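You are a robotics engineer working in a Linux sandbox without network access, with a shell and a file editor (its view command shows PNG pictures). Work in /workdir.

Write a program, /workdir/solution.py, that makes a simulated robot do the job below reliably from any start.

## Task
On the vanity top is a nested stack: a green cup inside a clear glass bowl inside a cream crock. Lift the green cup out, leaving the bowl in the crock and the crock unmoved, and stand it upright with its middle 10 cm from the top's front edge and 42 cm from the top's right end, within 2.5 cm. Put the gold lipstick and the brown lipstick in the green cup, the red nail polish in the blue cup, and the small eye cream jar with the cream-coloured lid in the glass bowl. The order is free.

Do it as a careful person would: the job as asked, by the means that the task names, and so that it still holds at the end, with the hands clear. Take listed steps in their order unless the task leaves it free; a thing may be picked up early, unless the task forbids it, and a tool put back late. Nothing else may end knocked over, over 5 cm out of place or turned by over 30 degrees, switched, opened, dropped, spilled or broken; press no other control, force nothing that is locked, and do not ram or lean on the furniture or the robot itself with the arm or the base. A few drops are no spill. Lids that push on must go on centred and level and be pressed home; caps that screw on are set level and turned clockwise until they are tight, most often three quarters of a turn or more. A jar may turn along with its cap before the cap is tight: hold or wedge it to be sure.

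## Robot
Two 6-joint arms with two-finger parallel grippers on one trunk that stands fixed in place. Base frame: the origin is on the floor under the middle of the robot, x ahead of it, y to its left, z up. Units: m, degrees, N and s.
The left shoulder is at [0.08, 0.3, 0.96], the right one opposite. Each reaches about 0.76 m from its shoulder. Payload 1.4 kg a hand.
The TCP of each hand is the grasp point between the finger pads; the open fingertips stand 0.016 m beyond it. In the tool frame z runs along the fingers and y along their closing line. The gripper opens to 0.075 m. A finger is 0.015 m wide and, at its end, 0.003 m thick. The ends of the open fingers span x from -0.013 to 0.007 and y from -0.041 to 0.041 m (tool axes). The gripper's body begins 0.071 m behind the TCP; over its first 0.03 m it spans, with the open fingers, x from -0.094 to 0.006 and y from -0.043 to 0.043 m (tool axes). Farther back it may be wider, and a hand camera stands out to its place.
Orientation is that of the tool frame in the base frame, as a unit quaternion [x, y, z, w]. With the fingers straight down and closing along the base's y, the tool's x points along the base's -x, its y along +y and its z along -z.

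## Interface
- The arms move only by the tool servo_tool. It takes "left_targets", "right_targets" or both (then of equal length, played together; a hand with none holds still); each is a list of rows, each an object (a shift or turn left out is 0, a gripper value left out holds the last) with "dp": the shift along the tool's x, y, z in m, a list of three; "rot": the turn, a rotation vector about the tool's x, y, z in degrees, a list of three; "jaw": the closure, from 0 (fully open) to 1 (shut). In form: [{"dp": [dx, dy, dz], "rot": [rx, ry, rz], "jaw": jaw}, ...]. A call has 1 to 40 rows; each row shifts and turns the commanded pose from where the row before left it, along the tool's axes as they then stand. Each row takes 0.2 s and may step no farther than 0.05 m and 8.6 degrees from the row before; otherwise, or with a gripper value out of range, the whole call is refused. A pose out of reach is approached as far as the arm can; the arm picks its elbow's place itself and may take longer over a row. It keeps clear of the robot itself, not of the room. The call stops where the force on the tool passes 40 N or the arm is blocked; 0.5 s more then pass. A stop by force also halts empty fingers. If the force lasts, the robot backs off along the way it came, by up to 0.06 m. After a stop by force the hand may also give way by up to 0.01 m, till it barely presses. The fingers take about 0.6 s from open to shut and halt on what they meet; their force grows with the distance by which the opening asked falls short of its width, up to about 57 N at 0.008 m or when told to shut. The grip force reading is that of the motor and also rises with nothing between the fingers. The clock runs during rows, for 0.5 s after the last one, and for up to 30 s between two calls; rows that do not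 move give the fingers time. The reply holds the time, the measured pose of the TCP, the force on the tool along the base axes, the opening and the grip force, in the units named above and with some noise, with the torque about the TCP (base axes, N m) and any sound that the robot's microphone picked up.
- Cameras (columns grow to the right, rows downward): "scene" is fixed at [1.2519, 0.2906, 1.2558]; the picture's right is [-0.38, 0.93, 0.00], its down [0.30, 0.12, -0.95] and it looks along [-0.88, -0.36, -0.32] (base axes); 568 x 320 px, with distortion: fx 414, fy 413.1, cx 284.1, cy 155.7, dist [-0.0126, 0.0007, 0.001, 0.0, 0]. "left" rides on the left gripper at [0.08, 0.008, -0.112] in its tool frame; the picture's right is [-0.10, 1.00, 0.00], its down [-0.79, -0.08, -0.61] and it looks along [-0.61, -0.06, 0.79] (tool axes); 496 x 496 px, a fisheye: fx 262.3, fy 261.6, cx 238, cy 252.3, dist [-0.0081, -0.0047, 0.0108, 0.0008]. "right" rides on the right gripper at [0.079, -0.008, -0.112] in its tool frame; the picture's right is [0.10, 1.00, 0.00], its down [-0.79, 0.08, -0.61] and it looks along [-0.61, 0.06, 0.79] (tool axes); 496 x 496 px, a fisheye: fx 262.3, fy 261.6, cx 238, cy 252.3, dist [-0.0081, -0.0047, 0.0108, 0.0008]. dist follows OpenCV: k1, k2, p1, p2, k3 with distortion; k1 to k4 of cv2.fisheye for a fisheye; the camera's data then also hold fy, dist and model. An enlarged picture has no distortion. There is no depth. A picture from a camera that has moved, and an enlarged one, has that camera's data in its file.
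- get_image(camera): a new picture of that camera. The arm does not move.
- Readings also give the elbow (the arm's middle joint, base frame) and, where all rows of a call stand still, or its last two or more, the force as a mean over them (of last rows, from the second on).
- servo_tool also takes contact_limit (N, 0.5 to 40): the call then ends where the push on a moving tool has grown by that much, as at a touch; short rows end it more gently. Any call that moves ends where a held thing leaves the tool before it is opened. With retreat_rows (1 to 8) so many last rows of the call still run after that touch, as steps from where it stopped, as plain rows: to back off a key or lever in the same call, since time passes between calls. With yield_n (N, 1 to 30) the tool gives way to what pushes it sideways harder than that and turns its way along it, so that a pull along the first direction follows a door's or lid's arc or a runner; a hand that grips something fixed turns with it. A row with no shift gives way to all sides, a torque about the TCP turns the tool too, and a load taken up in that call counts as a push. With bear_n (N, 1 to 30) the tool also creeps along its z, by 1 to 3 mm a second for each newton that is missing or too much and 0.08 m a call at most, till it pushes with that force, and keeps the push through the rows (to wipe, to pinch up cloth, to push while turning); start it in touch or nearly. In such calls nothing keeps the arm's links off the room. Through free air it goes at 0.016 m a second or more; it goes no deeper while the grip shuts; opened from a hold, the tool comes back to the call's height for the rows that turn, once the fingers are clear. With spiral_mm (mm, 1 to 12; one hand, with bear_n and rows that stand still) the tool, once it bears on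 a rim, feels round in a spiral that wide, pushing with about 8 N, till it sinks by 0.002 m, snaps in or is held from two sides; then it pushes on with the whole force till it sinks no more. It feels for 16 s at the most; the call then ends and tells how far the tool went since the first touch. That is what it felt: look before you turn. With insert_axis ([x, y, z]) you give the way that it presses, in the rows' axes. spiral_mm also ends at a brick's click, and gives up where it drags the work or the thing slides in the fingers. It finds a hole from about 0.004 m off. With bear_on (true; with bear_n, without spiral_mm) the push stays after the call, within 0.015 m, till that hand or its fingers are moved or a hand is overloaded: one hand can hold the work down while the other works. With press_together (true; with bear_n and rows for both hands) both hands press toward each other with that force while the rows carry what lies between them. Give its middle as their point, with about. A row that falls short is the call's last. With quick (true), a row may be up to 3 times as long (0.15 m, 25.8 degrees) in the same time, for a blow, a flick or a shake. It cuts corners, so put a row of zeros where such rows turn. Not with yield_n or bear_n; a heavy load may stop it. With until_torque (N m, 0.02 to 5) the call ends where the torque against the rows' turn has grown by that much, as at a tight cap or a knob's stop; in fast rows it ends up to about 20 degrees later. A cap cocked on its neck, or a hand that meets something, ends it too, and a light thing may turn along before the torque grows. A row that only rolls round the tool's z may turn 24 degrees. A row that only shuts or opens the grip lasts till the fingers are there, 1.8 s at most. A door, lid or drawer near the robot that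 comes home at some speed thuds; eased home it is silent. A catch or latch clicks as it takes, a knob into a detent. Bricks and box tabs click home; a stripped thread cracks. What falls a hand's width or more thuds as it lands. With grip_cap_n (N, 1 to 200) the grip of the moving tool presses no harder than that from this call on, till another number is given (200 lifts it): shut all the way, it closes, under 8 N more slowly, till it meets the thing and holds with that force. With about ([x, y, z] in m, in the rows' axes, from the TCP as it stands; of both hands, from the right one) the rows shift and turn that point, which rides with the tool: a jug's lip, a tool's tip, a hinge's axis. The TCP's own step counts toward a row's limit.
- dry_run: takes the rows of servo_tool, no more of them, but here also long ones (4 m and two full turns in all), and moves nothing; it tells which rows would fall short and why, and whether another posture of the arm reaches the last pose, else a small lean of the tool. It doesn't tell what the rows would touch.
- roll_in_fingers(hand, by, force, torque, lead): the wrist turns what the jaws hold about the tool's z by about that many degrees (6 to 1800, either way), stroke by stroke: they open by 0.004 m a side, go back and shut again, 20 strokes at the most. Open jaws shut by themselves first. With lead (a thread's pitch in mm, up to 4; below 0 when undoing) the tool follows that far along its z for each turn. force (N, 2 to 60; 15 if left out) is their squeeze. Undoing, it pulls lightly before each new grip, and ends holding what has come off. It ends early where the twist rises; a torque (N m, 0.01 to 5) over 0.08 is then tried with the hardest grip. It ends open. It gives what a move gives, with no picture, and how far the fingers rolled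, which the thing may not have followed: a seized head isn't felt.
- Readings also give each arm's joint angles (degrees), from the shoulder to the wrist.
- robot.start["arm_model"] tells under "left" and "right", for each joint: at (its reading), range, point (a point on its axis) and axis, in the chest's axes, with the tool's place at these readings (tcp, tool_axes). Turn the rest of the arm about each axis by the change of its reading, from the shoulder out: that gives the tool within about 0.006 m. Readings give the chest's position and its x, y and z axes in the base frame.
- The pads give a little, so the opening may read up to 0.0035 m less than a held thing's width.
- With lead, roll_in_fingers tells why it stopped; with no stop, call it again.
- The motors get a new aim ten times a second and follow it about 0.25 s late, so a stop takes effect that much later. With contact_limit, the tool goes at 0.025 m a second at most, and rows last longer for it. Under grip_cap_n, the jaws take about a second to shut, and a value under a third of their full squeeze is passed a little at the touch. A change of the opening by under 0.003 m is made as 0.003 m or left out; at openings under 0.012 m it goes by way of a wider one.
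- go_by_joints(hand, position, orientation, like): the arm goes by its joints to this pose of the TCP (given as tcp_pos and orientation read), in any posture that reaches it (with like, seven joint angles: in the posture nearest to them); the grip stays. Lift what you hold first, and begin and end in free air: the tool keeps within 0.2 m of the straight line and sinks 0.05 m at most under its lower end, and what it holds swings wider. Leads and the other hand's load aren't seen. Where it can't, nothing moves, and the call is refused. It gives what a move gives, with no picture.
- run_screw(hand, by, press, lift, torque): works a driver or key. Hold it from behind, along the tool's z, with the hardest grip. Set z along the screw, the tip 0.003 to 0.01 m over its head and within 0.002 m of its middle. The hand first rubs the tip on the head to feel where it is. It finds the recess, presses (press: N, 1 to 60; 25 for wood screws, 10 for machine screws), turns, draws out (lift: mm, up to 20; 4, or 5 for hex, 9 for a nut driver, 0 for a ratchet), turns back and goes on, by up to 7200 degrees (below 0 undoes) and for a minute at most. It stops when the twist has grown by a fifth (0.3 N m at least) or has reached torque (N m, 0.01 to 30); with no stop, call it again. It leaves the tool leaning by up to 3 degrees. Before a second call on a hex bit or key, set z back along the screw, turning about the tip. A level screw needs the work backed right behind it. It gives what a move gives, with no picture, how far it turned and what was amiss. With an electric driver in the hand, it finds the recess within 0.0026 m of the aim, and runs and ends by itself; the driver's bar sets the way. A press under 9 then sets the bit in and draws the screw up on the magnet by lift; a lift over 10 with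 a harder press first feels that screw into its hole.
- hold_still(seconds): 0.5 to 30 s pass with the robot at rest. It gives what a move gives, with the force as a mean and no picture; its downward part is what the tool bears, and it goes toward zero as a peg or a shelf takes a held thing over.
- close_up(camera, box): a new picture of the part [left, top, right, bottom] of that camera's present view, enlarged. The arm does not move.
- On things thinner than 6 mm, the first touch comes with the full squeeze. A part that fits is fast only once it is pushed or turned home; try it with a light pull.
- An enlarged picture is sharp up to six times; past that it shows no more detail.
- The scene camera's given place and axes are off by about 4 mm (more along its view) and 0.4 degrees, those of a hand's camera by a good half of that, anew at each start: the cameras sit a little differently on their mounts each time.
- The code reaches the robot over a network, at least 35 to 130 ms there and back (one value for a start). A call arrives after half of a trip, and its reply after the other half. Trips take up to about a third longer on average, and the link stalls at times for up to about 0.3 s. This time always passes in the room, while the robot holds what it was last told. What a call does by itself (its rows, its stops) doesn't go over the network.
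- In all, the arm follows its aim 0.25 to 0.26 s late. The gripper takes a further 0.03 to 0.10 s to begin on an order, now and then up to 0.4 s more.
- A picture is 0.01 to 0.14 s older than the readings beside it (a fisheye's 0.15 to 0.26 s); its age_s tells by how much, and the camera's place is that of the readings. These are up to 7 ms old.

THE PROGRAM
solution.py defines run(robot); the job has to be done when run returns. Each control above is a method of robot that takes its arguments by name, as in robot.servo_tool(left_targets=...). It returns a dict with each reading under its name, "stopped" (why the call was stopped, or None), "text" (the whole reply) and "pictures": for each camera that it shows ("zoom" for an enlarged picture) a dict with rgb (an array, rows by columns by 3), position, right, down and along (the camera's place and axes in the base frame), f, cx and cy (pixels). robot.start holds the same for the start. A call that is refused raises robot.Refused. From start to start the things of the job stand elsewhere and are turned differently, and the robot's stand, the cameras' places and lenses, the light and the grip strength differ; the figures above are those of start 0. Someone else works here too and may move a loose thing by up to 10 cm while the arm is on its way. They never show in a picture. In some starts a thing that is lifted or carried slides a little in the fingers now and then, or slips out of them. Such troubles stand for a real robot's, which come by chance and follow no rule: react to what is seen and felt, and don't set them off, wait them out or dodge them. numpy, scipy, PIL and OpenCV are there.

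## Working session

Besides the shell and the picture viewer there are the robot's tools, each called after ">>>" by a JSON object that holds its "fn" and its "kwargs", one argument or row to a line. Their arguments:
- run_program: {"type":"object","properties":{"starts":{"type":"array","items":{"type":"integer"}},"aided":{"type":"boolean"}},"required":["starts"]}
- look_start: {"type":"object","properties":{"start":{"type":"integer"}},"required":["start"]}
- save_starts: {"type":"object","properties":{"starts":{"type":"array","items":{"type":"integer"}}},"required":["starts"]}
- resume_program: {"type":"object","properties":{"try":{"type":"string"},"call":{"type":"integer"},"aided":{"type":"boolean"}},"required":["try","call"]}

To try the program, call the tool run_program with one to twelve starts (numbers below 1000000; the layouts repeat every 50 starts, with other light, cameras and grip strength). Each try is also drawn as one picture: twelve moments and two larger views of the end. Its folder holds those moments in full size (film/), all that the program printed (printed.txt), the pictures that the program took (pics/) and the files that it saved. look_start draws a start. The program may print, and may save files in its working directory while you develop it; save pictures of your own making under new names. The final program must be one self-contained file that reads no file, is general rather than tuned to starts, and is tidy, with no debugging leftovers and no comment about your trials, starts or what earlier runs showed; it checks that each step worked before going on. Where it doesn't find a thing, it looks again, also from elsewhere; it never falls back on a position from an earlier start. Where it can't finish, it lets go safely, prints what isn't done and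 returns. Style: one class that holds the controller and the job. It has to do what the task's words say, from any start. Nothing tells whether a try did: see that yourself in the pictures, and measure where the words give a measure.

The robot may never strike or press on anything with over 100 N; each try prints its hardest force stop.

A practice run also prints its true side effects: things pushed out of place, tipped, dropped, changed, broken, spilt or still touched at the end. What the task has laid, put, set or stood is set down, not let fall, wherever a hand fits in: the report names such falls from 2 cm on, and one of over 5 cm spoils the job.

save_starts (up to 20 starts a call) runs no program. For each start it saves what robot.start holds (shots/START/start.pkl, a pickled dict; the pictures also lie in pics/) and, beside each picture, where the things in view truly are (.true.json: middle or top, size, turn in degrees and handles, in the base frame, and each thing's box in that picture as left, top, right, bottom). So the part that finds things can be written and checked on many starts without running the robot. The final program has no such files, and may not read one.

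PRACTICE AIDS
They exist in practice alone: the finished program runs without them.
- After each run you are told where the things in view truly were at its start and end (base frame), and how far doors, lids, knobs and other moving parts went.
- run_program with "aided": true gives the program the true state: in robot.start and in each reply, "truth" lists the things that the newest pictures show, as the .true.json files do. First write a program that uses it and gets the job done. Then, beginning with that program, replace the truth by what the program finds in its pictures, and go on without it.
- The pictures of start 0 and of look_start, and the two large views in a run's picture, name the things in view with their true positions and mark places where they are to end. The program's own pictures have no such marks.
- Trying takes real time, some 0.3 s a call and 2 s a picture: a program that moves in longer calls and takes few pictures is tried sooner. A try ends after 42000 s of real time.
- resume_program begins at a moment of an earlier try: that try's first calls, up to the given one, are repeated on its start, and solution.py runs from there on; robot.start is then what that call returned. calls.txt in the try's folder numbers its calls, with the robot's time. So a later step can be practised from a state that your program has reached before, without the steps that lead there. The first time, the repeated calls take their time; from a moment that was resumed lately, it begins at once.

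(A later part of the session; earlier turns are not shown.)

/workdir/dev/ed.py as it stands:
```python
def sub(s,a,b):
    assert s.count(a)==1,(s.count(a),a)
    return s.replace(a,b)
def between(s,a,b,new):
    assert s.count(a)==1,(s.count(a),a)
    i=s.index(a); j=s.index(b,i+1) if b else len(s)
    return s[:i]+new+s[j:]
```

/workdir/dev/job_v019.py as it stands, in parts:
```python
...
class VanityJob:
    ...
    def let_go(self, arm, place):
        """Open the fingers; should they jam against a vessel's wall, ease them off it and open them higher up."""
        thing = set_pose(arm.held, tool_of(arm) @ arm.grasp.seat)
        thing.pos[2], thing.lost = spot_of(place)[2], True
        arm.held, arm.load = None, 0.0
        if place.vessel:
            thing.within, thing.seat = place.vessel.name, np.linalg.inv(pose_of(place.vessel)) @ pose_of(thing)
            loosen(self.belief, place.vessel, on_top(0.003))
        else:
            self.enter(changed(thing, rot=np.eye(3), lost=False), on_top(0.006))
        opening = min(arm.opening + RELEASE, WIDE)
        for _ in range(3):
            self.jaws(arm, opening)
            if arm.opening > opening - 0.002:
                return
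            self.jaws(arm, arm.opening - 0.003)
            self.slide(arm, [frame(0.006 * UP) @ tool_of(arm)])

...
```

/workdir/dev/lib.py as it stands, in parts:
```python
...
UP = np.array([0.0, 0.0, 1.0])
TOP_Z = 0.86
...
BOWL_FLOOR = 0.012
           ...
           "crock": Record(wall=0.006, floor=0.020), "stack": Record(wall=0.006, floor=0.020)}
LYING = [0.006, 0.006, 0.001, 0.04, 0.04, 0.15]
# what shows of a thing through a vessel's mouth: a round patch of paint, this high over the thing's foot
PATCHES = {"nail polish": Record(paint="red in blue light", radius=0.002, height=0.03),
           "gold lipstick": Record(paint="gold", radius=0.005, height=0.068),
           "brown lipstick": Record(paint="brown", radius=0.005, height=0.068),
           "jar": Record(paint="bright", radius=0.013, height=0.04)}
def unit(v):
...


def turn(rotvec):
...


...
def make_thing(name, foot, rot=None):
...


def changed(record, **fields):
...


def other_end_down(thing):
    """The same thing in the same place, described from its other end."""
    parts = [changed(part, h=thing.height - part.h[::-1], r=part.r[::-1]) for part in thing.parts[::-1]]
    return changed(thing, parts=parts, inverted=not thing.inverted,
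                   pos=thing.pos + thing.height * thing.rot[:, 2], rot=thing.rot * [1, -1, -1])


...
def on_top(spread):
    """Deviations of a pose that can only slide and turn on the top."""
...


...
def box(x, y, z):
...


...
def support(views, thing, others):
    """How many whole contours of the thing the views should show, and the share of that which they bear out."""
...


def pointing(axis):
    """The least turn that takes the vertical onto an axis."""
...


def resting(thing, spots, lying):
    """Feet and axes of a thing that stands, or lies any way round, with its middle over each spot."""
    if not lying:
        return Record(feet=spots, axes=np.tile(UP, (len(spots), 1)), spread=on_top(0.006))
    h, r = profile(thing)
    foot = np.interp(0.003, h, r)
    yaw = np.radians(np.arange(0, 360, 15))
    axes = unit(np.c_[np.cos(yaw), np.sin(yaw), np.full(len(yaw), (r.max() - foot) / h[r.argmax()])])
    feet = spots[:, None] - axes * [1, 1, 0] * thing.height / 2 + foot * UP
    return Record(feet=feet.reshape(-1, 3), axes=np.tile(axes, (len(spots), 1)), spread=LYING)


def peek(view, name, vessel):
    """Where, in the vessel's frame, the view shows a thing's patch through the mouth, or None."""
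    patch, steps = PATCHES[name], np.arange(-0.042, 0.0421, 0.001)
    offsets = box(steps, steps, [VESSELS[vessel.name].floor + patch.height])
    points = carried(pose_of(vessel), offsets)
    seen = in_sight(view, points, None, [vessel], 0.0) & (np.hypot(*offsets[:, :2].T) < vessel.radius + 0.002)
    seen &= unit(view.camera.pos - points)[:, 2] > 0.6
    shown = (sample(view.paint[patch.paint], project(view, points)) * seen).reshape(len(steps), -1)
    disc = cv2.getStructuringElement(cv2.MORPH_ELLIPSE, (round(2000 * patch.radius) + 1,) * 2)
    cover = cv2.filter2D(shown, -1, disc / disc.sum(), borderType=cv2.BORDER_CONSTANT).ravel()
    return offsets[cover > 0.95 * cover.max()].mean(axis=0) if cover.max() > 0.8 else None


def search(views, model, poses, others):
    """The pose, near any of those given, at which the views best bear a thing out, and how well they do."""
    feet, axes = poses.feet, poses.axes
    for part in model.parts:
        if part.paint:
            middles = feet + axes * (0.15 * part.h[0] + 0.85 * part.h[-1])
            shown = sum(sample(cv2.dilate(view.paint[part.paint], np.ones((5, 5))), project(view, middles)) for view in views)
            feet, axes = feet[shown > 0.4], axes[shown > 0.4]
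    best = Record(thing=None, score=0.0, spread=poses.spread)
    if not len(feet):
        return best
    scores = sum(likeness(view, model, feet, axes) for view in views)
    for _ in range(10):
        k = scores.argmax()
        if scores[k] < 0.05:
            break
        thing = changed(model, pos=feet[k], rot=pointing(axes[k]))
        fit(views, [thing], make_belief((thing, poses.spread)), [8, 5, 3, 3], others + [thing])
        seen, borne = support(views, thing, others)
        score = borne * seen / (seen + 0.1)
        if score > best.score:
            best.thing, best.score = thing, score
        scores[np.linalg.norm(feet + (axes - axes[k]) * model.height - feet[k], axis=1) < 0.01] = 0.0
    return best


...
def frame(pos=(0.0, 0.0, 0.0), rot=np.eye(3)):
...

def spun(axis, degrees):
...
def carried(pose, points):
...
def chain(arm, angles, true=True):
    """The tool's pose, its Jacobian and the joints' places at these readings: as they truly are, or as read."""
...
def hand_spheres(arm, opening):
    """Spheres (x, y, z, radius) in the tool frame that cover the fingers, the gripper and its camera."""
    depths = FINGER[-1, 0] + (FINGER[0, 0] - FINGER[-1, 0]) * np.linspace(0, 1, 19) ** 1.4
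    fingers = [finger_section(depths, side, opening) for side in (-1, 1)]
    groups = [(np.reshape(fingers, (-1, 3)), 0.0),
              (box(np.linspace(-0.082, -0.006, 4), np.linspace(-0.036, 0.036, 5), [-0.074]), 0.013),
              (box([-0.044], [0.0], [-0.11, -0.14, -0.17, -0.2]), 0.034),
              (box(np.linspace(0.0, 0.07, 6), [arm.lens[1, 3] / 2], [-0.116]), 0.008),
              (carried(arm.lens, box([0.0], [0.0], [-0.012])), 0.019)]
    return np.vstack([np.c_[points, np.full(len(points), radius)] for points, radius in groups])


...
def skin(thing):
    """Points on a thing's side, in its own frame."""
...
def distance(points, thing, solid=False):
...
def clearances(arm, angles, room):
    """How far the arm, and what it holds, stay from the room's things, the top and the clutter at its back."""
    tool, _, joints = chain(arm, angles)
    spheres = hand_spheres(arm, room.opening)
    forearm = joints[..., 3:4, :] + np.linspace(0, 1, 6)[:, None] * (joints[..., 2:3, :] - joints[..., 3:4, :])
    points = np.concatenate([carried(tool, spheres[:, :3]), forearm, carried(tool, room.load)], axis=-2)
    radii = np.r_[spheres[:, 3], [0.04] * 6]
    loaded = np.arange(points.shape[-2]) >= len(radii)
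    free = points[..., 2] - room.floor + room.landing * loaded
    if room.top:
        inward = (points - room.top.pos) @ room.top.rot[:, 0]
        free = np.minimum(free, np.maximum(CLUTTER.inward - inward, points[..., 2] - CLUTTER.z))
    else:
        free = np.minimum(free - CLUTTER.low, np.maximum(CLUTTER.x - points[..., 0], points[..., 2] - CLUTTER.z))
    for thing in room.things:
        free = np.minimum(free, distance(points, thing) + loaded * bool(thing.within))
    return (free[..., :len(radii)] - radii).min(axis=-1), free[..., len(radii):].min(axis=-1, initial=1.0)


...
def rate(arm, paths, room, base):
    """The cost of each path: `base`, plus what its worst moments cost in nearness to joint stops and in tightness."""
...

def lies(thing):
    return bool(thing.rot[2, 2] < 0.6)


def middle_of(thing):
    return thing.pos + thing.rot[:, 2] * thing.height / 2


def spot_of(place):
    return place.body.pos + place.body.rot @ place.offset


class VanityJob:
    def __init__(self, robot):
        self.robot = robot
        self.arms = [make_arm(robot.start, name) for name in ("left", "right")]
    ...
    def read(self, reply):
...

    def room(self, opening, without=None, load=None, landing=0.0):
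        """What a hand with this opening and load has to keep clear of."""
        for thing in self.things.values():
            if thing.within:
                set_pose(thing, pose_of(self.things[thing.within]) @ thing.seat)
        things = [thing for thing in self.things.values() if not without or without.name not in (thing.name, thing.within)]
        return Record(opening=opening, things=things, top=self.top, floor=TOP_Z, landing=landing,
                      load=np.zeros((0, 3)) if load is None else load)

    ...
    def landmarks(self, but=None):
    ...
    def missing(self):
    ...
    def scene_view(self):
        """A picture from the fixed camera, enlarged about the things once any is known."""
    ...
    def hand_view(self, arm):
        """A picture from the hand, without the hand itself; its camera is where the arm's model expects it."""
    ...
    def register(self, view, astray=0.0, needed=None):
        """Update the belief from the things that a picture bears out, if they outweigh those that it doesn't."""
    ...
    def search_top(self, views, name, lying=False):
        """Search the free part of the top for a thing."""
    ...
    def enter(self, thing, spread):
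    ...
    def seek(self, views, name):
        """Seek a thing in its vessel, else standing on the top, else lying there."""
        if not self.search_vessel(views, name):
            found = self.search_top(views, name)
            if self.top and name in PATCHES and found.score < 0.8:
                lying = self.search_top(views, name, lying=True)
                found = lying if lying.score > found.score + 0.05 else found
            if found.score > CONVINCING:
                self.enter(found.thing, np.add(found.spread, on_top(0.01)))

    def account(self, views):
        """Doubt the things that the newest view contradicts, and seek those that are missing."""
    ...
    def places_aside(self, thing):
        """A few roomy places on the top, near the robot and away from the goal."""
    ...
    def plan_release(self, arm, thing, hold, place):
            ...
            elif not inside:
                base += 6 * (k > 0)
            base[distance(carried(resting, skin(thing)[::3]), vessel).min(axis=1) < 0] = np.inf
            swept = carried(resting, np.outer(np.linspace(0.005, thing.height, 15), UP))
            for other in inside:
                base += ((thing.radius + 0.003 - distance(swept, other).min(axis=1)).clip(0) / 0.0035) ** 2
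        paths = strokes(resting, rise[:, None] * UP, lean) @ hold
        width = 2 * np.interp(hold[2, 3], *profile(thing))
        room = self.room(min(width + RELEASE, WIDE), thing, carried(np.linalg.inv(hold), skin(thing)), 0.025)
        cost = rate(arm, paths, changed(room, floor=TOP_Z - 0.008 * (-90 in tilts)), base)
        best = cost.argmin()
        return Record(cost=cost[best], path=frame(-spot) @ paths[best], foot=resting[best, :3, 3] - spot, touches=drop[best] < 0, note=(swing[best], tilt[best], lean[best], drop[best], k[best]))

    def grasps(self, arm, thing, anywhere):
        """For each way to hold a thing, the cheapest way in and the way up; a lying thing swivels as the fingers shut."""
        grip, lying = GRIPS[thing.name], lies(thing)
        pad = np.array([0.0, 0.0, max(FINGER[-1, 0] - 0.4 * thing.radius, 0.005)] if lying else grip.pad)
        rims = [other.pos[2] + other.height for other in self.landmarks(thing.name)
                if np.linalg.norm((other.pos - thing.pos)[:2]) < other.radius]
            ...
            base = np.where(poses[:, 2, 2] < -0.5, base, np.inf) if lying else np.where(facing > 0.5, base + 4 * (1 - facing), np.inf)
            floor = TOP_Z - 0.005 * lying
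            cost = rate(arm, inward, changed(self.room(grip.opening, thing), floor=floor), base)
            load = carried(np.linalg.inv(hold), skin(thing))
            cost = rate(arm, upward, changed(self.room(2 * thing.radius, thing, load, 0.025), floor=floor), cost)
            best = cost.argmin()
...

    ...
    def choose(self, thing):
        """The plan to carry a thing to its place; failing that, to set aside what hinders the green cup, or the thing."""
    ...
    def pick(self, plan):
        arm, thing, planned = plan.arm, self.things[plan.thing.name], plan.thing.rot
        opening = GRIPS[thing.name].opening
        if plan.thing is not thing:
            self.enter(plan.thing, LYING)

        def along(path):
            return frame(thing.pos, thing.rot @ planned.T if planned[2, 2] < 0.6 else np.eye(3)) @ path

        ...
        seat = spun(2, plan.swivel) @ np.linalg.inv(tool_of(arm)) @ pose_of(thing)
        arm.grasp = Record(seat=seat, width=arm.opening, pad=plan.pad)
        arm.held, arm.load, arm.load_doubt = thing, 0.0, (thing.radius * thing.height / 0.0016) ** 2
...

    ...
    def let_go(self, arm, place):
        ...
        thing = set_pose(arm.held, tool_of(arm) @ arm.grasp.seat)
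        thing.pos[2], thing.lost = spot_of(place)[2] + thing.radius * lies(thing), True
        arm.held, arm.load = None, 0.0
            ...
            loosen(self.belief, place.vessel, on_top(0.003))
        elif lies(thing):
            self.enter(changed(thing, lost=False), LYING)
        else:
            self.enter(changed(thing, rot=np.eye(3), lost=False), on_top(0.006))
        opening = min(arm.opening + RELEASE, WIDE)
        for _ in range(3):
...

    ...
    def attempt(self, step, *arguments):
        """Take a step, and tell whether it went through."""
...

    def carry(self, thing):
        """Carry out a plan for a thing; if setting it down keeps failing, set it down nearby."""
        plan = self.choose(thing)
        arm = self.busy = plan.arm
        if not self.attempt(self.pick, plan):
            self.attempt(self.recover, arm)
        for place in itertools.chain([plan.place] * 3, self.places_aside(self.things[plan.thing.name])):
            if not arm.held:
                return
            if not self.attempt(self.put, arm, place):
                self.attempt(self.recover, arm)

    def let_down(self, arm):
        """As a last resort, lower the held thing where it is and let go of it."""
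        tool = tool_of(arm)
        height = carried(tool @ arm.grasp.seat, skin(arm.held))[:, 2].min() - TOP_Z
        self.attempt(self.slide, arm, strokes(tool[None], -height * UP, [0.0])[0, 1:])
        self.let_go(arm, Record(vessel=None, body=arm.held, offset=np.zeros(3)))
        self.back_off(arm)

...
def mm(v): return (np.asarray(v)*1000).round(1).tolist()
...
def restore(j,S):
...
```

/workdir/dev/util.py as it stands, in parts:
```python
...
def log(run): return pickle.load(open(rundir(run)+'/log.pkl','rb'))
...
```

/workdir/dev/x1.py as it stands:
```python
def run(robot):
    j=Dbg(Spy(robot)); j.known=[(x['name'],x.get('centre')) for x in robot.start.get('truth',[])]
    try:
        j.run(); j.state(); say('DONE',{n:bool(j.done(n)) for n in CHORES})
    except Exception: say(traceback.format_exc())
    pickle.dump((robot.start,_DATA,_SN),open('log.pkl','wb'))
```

```bash
cd /workdir/dev; cp job.py job_v022.py; cp vis.py vis_v022.py; cp mot.py mot_v022.py; cat > /tmp/e.py <<'E'
from ed import *
v=open('vis.py').read()
v=sub(v,"LYING = [0.006, 0.006, 0.001, 0.04, 0.04, 0.15]\n","")
v=between(v,'def resting(thing, spots, lying):','def peek(','''def resting(thing, spots, lying):
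    """Feet and axes of a thing that stands, or lies any way round, with its middle over each spot."""
    if not lying:
        return Record(feet=spots, axes=np.tile(UP, (len(spots), 1)), spread=on_top(0.006), free=True)
    axes = spun(2, np.arange(0, 360, 15))[:, :3, 0]
    feet = spots[:, None] - axes * thing.height / 2 + thing.radius * UP
    return Record(feet=feet.reshape(-1, 3), axes=np.tile(axes, (len(spots), 1)), spread=on_top(0.007), free=True)


def nested(crock):
    """Feet and axes of a cup that has dropped back onto the salt in the bowl."""
    steps, leans = np.arange(-0.024, 0.0241, 0.004), np.arange(-0.5, 0.501, 0.125)
    feet, axes = crock.pos + box(steps, steps, BOWL_FLOOR + np.arange(0, 0.025, 0.006)), unit(box(leans, leans, [1.0]))
    return Record(feet=np.repeat(feet, len(axes), axis=0), axes=np.tile(axes, (len(feet), 1)), spread=ON_SALT, free=False)


''')
v=sub(v,'''# what shows of a thing''','''ON_SALT = [0.005, 0.005, 0.005, 0.08, 0.08, 1e-4]
# what shows of a thing''')
v=sub(v,'''        if score > best.score:
            best.thing''','''        crowded = any(distance(middle_of(thing), other, solid=True) < 0.4 * model.radius for other in others)
        if score > best.score and not (poses.free and crowded):
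            best.thing''')
v=sub(v,'''def other_end_down(thing):''','''def lies(thing):
    return bool(thing.rot[2, 2] < 0.6)


def middle_of(thing):
    return thing.pos + thing.rot[:, 2] * thing.height / 2


def at_rest(thing):
    """The thing as it settles on the top: upright, or flat on its side."""
    axis = unit(thing.rot[:, 2] * [1, 1, 0]) if lies(thing) else UP
    return changed(thing, pos=np.r_[thing.pos[:2], TOP_Z + thing.radius * lies(thing)], rot=pointing(axis), lost=False)


def other_end_down(thing):''')
open('vis.py','w').write(v)

m=open('mot.py').read()
m=sub(m,'''    radii = np.r_[spheres[:, 3], [0.04] * 6]
    loaded = np.arange(points.shape[-2]) >= len(radii)
    free = points[..., 2] - room.floor + room.landing * loaded
''','''    radii = np.r_[spheres[:, 3], [0.04] * 6]
    loaded = np.arange(points.shape[-2]) >= len(radii)
    tips = np.r_[spheres[:, 2] > -0.01, np.zeros(6 + len(room.load))]
    free = points[..., 2] - room.floor + room.landing * loaded + room.grazing * tips
''')
m=sub(m,"box(np.linspace(-0.082, -0.006, 4), np.linspace(-0.036, 0.036, 5), [-0.074]), 0.013),","box(np.linspace(-0.082, -0.006, 4), np.linspace(-0.036, 0.036, 5), [-0.074]), 0.013),")
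open('mot.py','w').write(m)

s=open('job.py').read()
s=between(s,'def lies(thing):','def spot_of','')
s=sub(s,'''    def room(self, opening, without=None, load=None, landing=0.0):
        """What a hand with this opening and load has to keep clear of."""''','''    def room(self, opening, without=None, load=None, landing=0.0, grazing=0.0):
        """What a hand has to keep clear of; its load may come closer to the top by `landing`, its tips by `grazing`."""''')
s=sub(s,"floor=TOP_Z, landing=landing,","floor=TOP_Z, landing=landing, grazing=grazing,")
s=sub(s,'''carried(np.linalg.inv(hold), skin(thing)), 0.025)
        cost = rate(arm, paths, changed(room, floor=TOP_Z - 0.008 * (-90 in tilts)), base)''','''carried(np.linalg.inv(hold), skin(thing)), 0.025, 0.008)
        cost = rate(arm, paths, room, base)''')
s=sub(s,'''            floor = TOP_Z - 0.005 * lying
            cost = rate(arm, inward, changed(self.room(grip.opening, thing), floor=floor), base)
''','''            cost = rate(arm, inward, self.room(grip.opening, thing, grazing=0.004), base)
''')
s=sub(s,"changed(self.room(2 * thing.radius, thing, load, 0.025), floor=floor), cost)","self.room(2 * thing.radius, thing, load, 0.025, 0.004), cost)")
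s=sub(s,'''            found = self.search_top(views, name)
            if self.top and name in PATCHES and found.score < 0.8:
                lying = self.search_top(views, name, lying=True)
                found = lying if lying.score > found.score + 0.05 else found
''','''            found = other = self.search_top(views, name)
            if self.top and name in PATCHES and found.score < 0.8:
                other = self.search_top(views, name, lying=True)
            elif name == "green cup" and "crock" not in self.missing() and found.score < 0.8:
                other = search(views, make_thing(name, UP), nested(self.things["crock"]), self.landmarks())
            if other.score > found.score + 0.05:
                found = other
''')
s=sub(s,'''        """Seek a thing in its vessel, else standing on the top, else lying there."""''','''        """Seek a thing in its vessel, else standing on the top, else lying there or, the green cup, back in the bowl."""''')
s=sub(s,'''self.things[plan.thing.name], plan.thing.rot
''','''self.things[plan.thing.name], plan.thing.rot[:, 2]
''')
s=sub(s,"self.enter(plan.thing, LYING)","self.enter(plan.thing, on_top(0.007))")
s=sub(s,"frame(thing.pos, thing.rot @ planned.T if planned[2, 2] < 0.6 else np.eye(3)) @ path","frame(thing.pos, turn(np.cross(planned, thing.rot[:, 2]))) @ path")
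s=sub(s,'''        arm.grasp = Record(seat=seat''','''        seat[1, 3] = -seat[1, 2] * plan.hold[2, 3]
        arm.grasp = Record(seat=seat''')
s=sub(s,'''        elif lies(thing):
            self.enter(changed(thing, lost=False), LYING)
        else:
            self.enter(changed(thing, rot=np.eye(3), lost=False), on_top(0.006))
''','''        else:
            self.enter(at_rest(thing), on_top(0.007))
''')
s=sub(s,"thing.pos[2], thing.lost = spot_of(place)[2] + thing.radius * lies(thing), True","thing.pos[2], thing.lost = spot_of(place)[2], True")
s=between(s,'''    def carry(self, thing):''','''    def let_down''','''    def carry(self, thing):
        """Carry out a plan for a thing; put it back if it hangs by its end, and aside if setting it down keeps failing."""
        plan = self.choose(thing)
        arm = self.busy = plan.arm
        thing = self.things[plan.thing.name]
        places = [plan.place] * 3
        origin = Record(vessel=None, body=self.top, offset=(thing.pos - self.top.pos) @ self.top.rot * [1, 1, 0])
        standing = thing.pos[2] < TOP_Z + 0.005
        if not self.attempt(self.pick, plan):
            self.attempt(self.recover, arm)
        elif standing and (arm.grasp.pad - arm.grasp.seat[:3, 3]) @ arm.grasp.seat[:3, 2] > thing.height - 0.002:
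            places.insert(0, origin)
        for place in itertools.chain(places, self.places_aside(thing)):
            if not arm.held:
                return
            if not self.attempt(self.put, arm, place):
                self.attempt(self.recover, arm)

''')
open('job.py','w').write(s)
E
PYTHONPATH=. python /tmp/e.py; grep -n LYING *.py | grep -v "_v0\|core\|lib" ; ./build.sh x1.py; cat l2.py; cat > q3.py <<'E'
from util import *
from lib import *
st,D,SN=log('022_start73')
for k in (13,14,15,16,17,18):
    S=[s for s in SN if s[0]==k][0]; S2=[s for s in SN if s[0]==k+1][0]
    class R:
        start=st; Refused=KeyError
        def get_image(s,**kw): return D[S[2]][2]
        close_up=get_image
    j=VanityJob(R()); restore(j,S[3])
    if S[1]=='scene': v=j.scene_view()
    else:
        arm=j.arms[S[1]=='right']; v=j.hand_view(arm); j.register(v)
    t=time.time(); j.account([v]); g=j.things['green cup']
    print(k,S[1],g.lost,mm(g.pos),mm(middle_of(g)),g.rot[:,2].round(2),np.round(support([v],g,j.landmarks(g.name)),2),'crock',mm(j.things['crock'].pos),round(time.time()-t,1))
    if k==13: p=j.choose(g); print(p.arm.name,p.cost,p.note,p.release.cost)
E
python q3.py
```

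```text
# statistics of plans for lying things: l2.py name n seed
from lib import *
from util import load
import os,sys,json,glob
name,n,seed=sys.argv[1],int(sys.argv[2]),int(sys.argv[3]); rng=np.random.default_rng(seed)
for it in range(n):
    s=[0,10,1,2,10][it%5]
    st=load(s); j=VanityJob(Record(start=st)); T,top=true_things(json.load(open(glob.glob(f'/workdir/shots/{s}/pics/*scene.true.json')[0]))['things'])
    j.top=top
    for t in T.values(): j.enter(t,on_top(0.002))
    for m in CHORES:
        if m==name: break
        th=j.things[m]; pl=j.place_for(th); th.pos=spot_of(pl)
        if pl.vessel:
            if m=='gold lipstick': th.pos=th.pos+[-0.008,0,0]; th.rot=pointing(unit(np.array([-0.014,0,0.068])))
            th.within=pl.vessel.name; th.seat=np.linalg.inv(pose_of(pl.vessel))@pose_of(th)
    th=j.things[name]; home=th.pos.copy(); goal=spot_of(j.place_for(th))
    while True:
        mid=home+(goal-home)*rng.uniform(0,0.8)*[1,1,0]+np.r_[rng.normal(0,0.04,2),0]; p=resting(th,mid[None],True); k=rng.integers(24)
        th.pos,th.rot=p.feet[k],pointing(p.axes[k]); pts=carried(pose_of(th),skin(th)); loc=(pts-top.pos)@top.rot
        if loc[:,:2].min()>0.005 and all(distance(pts,o,solid=True).min()>0 for o in j.landmarks(name)): break
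    for m in list(j.things):
        if m in PATCHES and m!=name and not j.things[m].within and len(sys.argv)>4: del j.things[m]
    gap=min(distance(pts,o,solid=True).min() for o in j.landmarks(name))
    out=f'{s} mid {mm(mid[:2])} yaw {k*15} gap {gap*1000:.0f}:'; t0=time.time()
    for step in range(4):
        try: p=j.choose(th)
        except RuntimeError as e: out+=' NONE'; break
        direct=p.place.vessel is not None
        out+=f' [{p.thing.name[:5]} {"in" if direct else "aside"} {p.arm.name[0]} {p.cost:.0f} {np.array(p.note).tolist()} {p.release.cost:.0f} {np.hstack(p.release.note).tolist()}]'
        if direct: break
        t=j.things[p.thing.name]; hold=p.hold; ahead=unit(np.cross(hold[:3,1],UP))
        vars(t).update(vars(p.thing)); P=frame(spot_of(p.place))@p.release.path[0]@np.linalg.inv(p.hold); set_pose(t,P); t.pos[2]+=0.003
        if t.rot[2,2]>0.9: t.rot=np.eye(3); t.pos[2]=TOP_Z
    print(out,round(time.time()-t0),'s',flush=True)
13 left False [675.4, -64.3, 892.1] [666.4, -66.1, 938.8] [-0.19 -0.04  0.98] [0.65 0.93] crock [670.7, -65.1, 860.4] 0.4
left 5.58095603158801 (np.int64(58), np.float64(0.068), np.float64(6.0), np.int64(0), np.int64(10)) 0.659946280445404
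14 scene False [657.8, -82.2, 877.4] [660.8, -77.0, 924.5] [0.06 0.11 0.99] [0.68 1.  ] crock [669.3, -64.7, 860.4] 0.4
15 left False [680.2, -66.5, 879.9] [673.6, -70.7, 926.8] [-0.14 -0.09  0.99] [0.88 0.82] crock [670.3, -63.7, 860.3] 0.8
16 left False [682.5, -63.9, 884.5] [672.3, -67.7, 930.8] [-0.21 -0.08  0.97] [0.61 0.97] crock [670.5, -63.9, 860.3] 0.5
17 left False [679.9, -62.2, 879.8] [674.3, -69.9, 926.3] [-0.12 -0.16  0.98] [0.59 0.94] crock [670.8, -63.2, 860.2] 0.3
18 right False [673.8, -56.7, 883.5] [670.1, -64.0, 930.3] [-0.08 -0.15  0.99] [0.6  0.85] crock [670.9, -64.5, 860.1] 0.5
```

```bash
cd /workdir/dev; python - <<'E'
from ed import *
s=open('job.py').read()
s=sub(s,'''"crock" not in self.missing() and found.score < 0.8:''','''"crock" not in self.missing() and len(views) > 1:''')
open('job.py','w').write(s)
E
./build.sh x1.py; cat > q3.py <<'E'
from util import *
from lib import *
st,D,SN=log('022_start73')
V={}
for k in (13,14,15,16,17,18):
    S=[s for s in SN if s[0]==k][0]
    class R:
        start=st; Refused=KeyError
        def get_image(s,**kw): return D[S[2]][2]
        close_up=get_image
    j=VanityJob(R()); restore(j,S[3])
    if S[1]=='scene': v=j.scene_view()
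    else:
        arm=j.arms[S[1]=='right']; v=j.hand_view(arm); j.register(v)
    V[k]=v
    if k==13: continue
    vs=[V[13],V[14]] if k==14 else [V[k],V[14]]
    t=time.time(); j.account(vs); g=j.things['green cup']
    print(k,S[1],g.lost,mm(g.pos),mm(middle_of(g)),g.rot[:,2].round(2),np.round(support(vs,g,j.landmarks(g.name)),2),'crock',mm(j.things['crock'].pos),round(time.time()-t,1))
E
python q3.py; sed -i 's/; t.pos\[2\]+=0.003$/; vars(t).update(vars(at_rest(t)))/; /if t.rot\[2,2\]>0.9/d' l2.py
(python l2.py "nail polish" 10 1 > /tmp/a.txt & python l2.py "brown lipstick" 10 2 c > /tmp/b.txt; wait); cut -c1-260 /tmp/a.txt /tmp/b.txt | sed 's/\.0\b//g'
```

```text
14 scene False [671.5, -56.8, 886.9] [667.6, -64.9, 933.6] [-0.08 -0.17  0.98] [1.3  0.98] crock [669.6, -64.0, 860.4] 0.8
15 left False [670.0, -59.4, 884.5] [666.6, -66.3, 931.4] [-0.07 -0.15  0.99] [1.52 0.88] crock [668.7, -63.6, 860.3] 1.2
16 left False [669.7, -60.2, 884.6] [666.6, -66.5, 931.5] [-0.07 -0.13  0.99] [1.3  0.99] crock [668.5, -64.1, 860.2] 1.0
17 left False [670.7, -57.6, 885.6] [667.4, -64.8, 932.5] [-0.07 -0.15  0.99] [1.28 0.98] crock [669.1, -63.2, 860.3] 1.0
18 right False [670.2, -60.0, 884.7] [666.7, -66.2, 931.7] [-0.07 -0.13  0.99] [1.31 0.97] crock [669.2, -64.7, 860.0] 0.8
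0 mid [472.2, -136.3] yaw 285 gap 5: [nail  aside r 16 [110, 0.014000000000000002, 5, 0, 0] 20 [-90, -90, 0, -0.003, 0]] [nail  in r 21 [60, 0.058, 8, 25, 0] 13 [0, -14, 0, 0.015, 0]] 6 s
10 mid [505.5, -93.4] yaw 330 gap 16: [nail  in r 14 [50, 0.058, -0, 0, 0] 16 [0, -7, 0, 0.022, 0]] 2 s
1 mid [471, -105.3] yaw 300 gap 29: [nail  in r 25 [50, 0.058, 2, -25, 0] 15 [0, -7, 0, 0.022, 0]] 2 s
2 mid [374.1, -196.1] yaw 270 gap 57: [nail  in r 5 [50, 0.058, 0, 0, 0] 11 [0, -7, 0, 0.022, 0]] 2 s
10 mid [510.9, -69.7] yaw 135 gap 28: [nail  in r 7 [50, 0.058, -5, 0, 0] 12 [0, -7, 0, 0.022, 0]] 2 s
0 mid [398.7, -131.4] yaw 135 gap 61: [nail  in r 5 [50, 0.058, -0, 0, 0] 11 [0, -7, 0, 0.022, 0]] 2 s
10 mid [536.7, -29.4] yaw 255 gap 7: [nail  aside r 24 [110, 0.014000000000000002, -5, 0, 0] 21 [-45, -90, 0, -0.003, 0]] [nail  in r 15 [60, 0.058, -0, 25, 0] 13 [0, -14, 0, 0.015, 0]] 5 s
1 mid [567.2, -120] yaw 210 gap 14: [nail  aside r 29 [120, 0.05600000000000001, -15, 0, 0] 17 [-90, -90, 0, -0.003, 0]] [nail  in r 10 [60, 0.058, -9, 0, 0] 13 [0, -14, 0, 0.015, 0]] 4 s
2 mid [403, -179.2] yaw 180 gap 24: [nail  aside l 23 [50, 0.05600000000000001, 10, 0, 0] 1 [0, 0, 0, -0.003, 0]] [nail  in r 1 [18, 0.058, 0, 0, 0] 6 [0, 0, 0, 0.01, 0]] 8 s
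10 mid [512.2, -106] yaw 285 gap 15: [nail  aside l 13 [140, 0.035, 0, 0, 0] 22 [45, -90, 0, -0.003, 0]] [nail  aside r 9 [130, 0.05600000000000001, 0, 0, 0] 21 [45, -90, 0, -0.003, 0]] [nail  in r 28 [50, 0.058, 9, -25,
0 mid [470, -43.5] yaw 150 gap 76: [brown in r 8 [80, 0.061, -0, 0, 0] 15 [0, 0, 0, 0.022, 10]] 5 s
10 mid [667, 78.9] yaw 30 gap 41: [brown aside l 32 [130, 0.0146, -3, 25, 10] 22 [-45, -90, 0, -0.003, 0]] [brown in l 28 [80, 0.061, -4, 25, 0] 9 [15, -7, 0, 0.015, 1]] 9 s
1 mid [501.9, -42.4] yaw 105 gap 76: [brown in l 21 [60, 0.061, 2, 25, 0] 7 [15, 0, 12, 0.01, 9]] 4 s
2 mid [423.2, -109.5] yaw 195 gap 81: [brown in l 10 [60, 0.061, -0, 0, 0] 6 [15, 0, 0, 0.01, 9]] 3 s
10 mid [549, 96] yaw 240 gap 127: [brown in l 14 [90, 0.061, 10, 0, 0] 12 [15, -7, 0, 0.022, 1]] 3 s
0 mid [547.8, 24.7] yaw 345 gap 57: [brown aside r 14 [140, 0.0584, 0, 0, 0] 19 [-90, -90, 0, -0.003, 0]] [brown in r 15 [90, 0.061, -1, 0, 0] 14 [0, -7, 0, 0.022, 8]] 11 s
10 mid [760.3, 72.2] yaw 105 gap 21: NONE 3 s
1 mid [629.1, 76.6] yaw 315 gap 49: [brown aside l 13 [140, 0.0584, -0, 0, 0] 23 [-45, -90, 0, -0.003, 0]] [brown in l 28 [60, 0.061, 1, 25, 0] 7 [15, 0, 12, 0.01, 9]] 9 s
2 mid [474.5, -6.8] yaw 165 gap 82: [brown in r 19 [80, 0.061, -4, 25, 0] 10 [-30, -7, 12, 0.015, 1]] 5 s
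10 mid [564.2, -44.3] yaw 90 gap 31: [brown in l 19 [50, 0.061, 0, 0, 0] 13 [15, 14, 12, 0.015, 9]] 2 s
```

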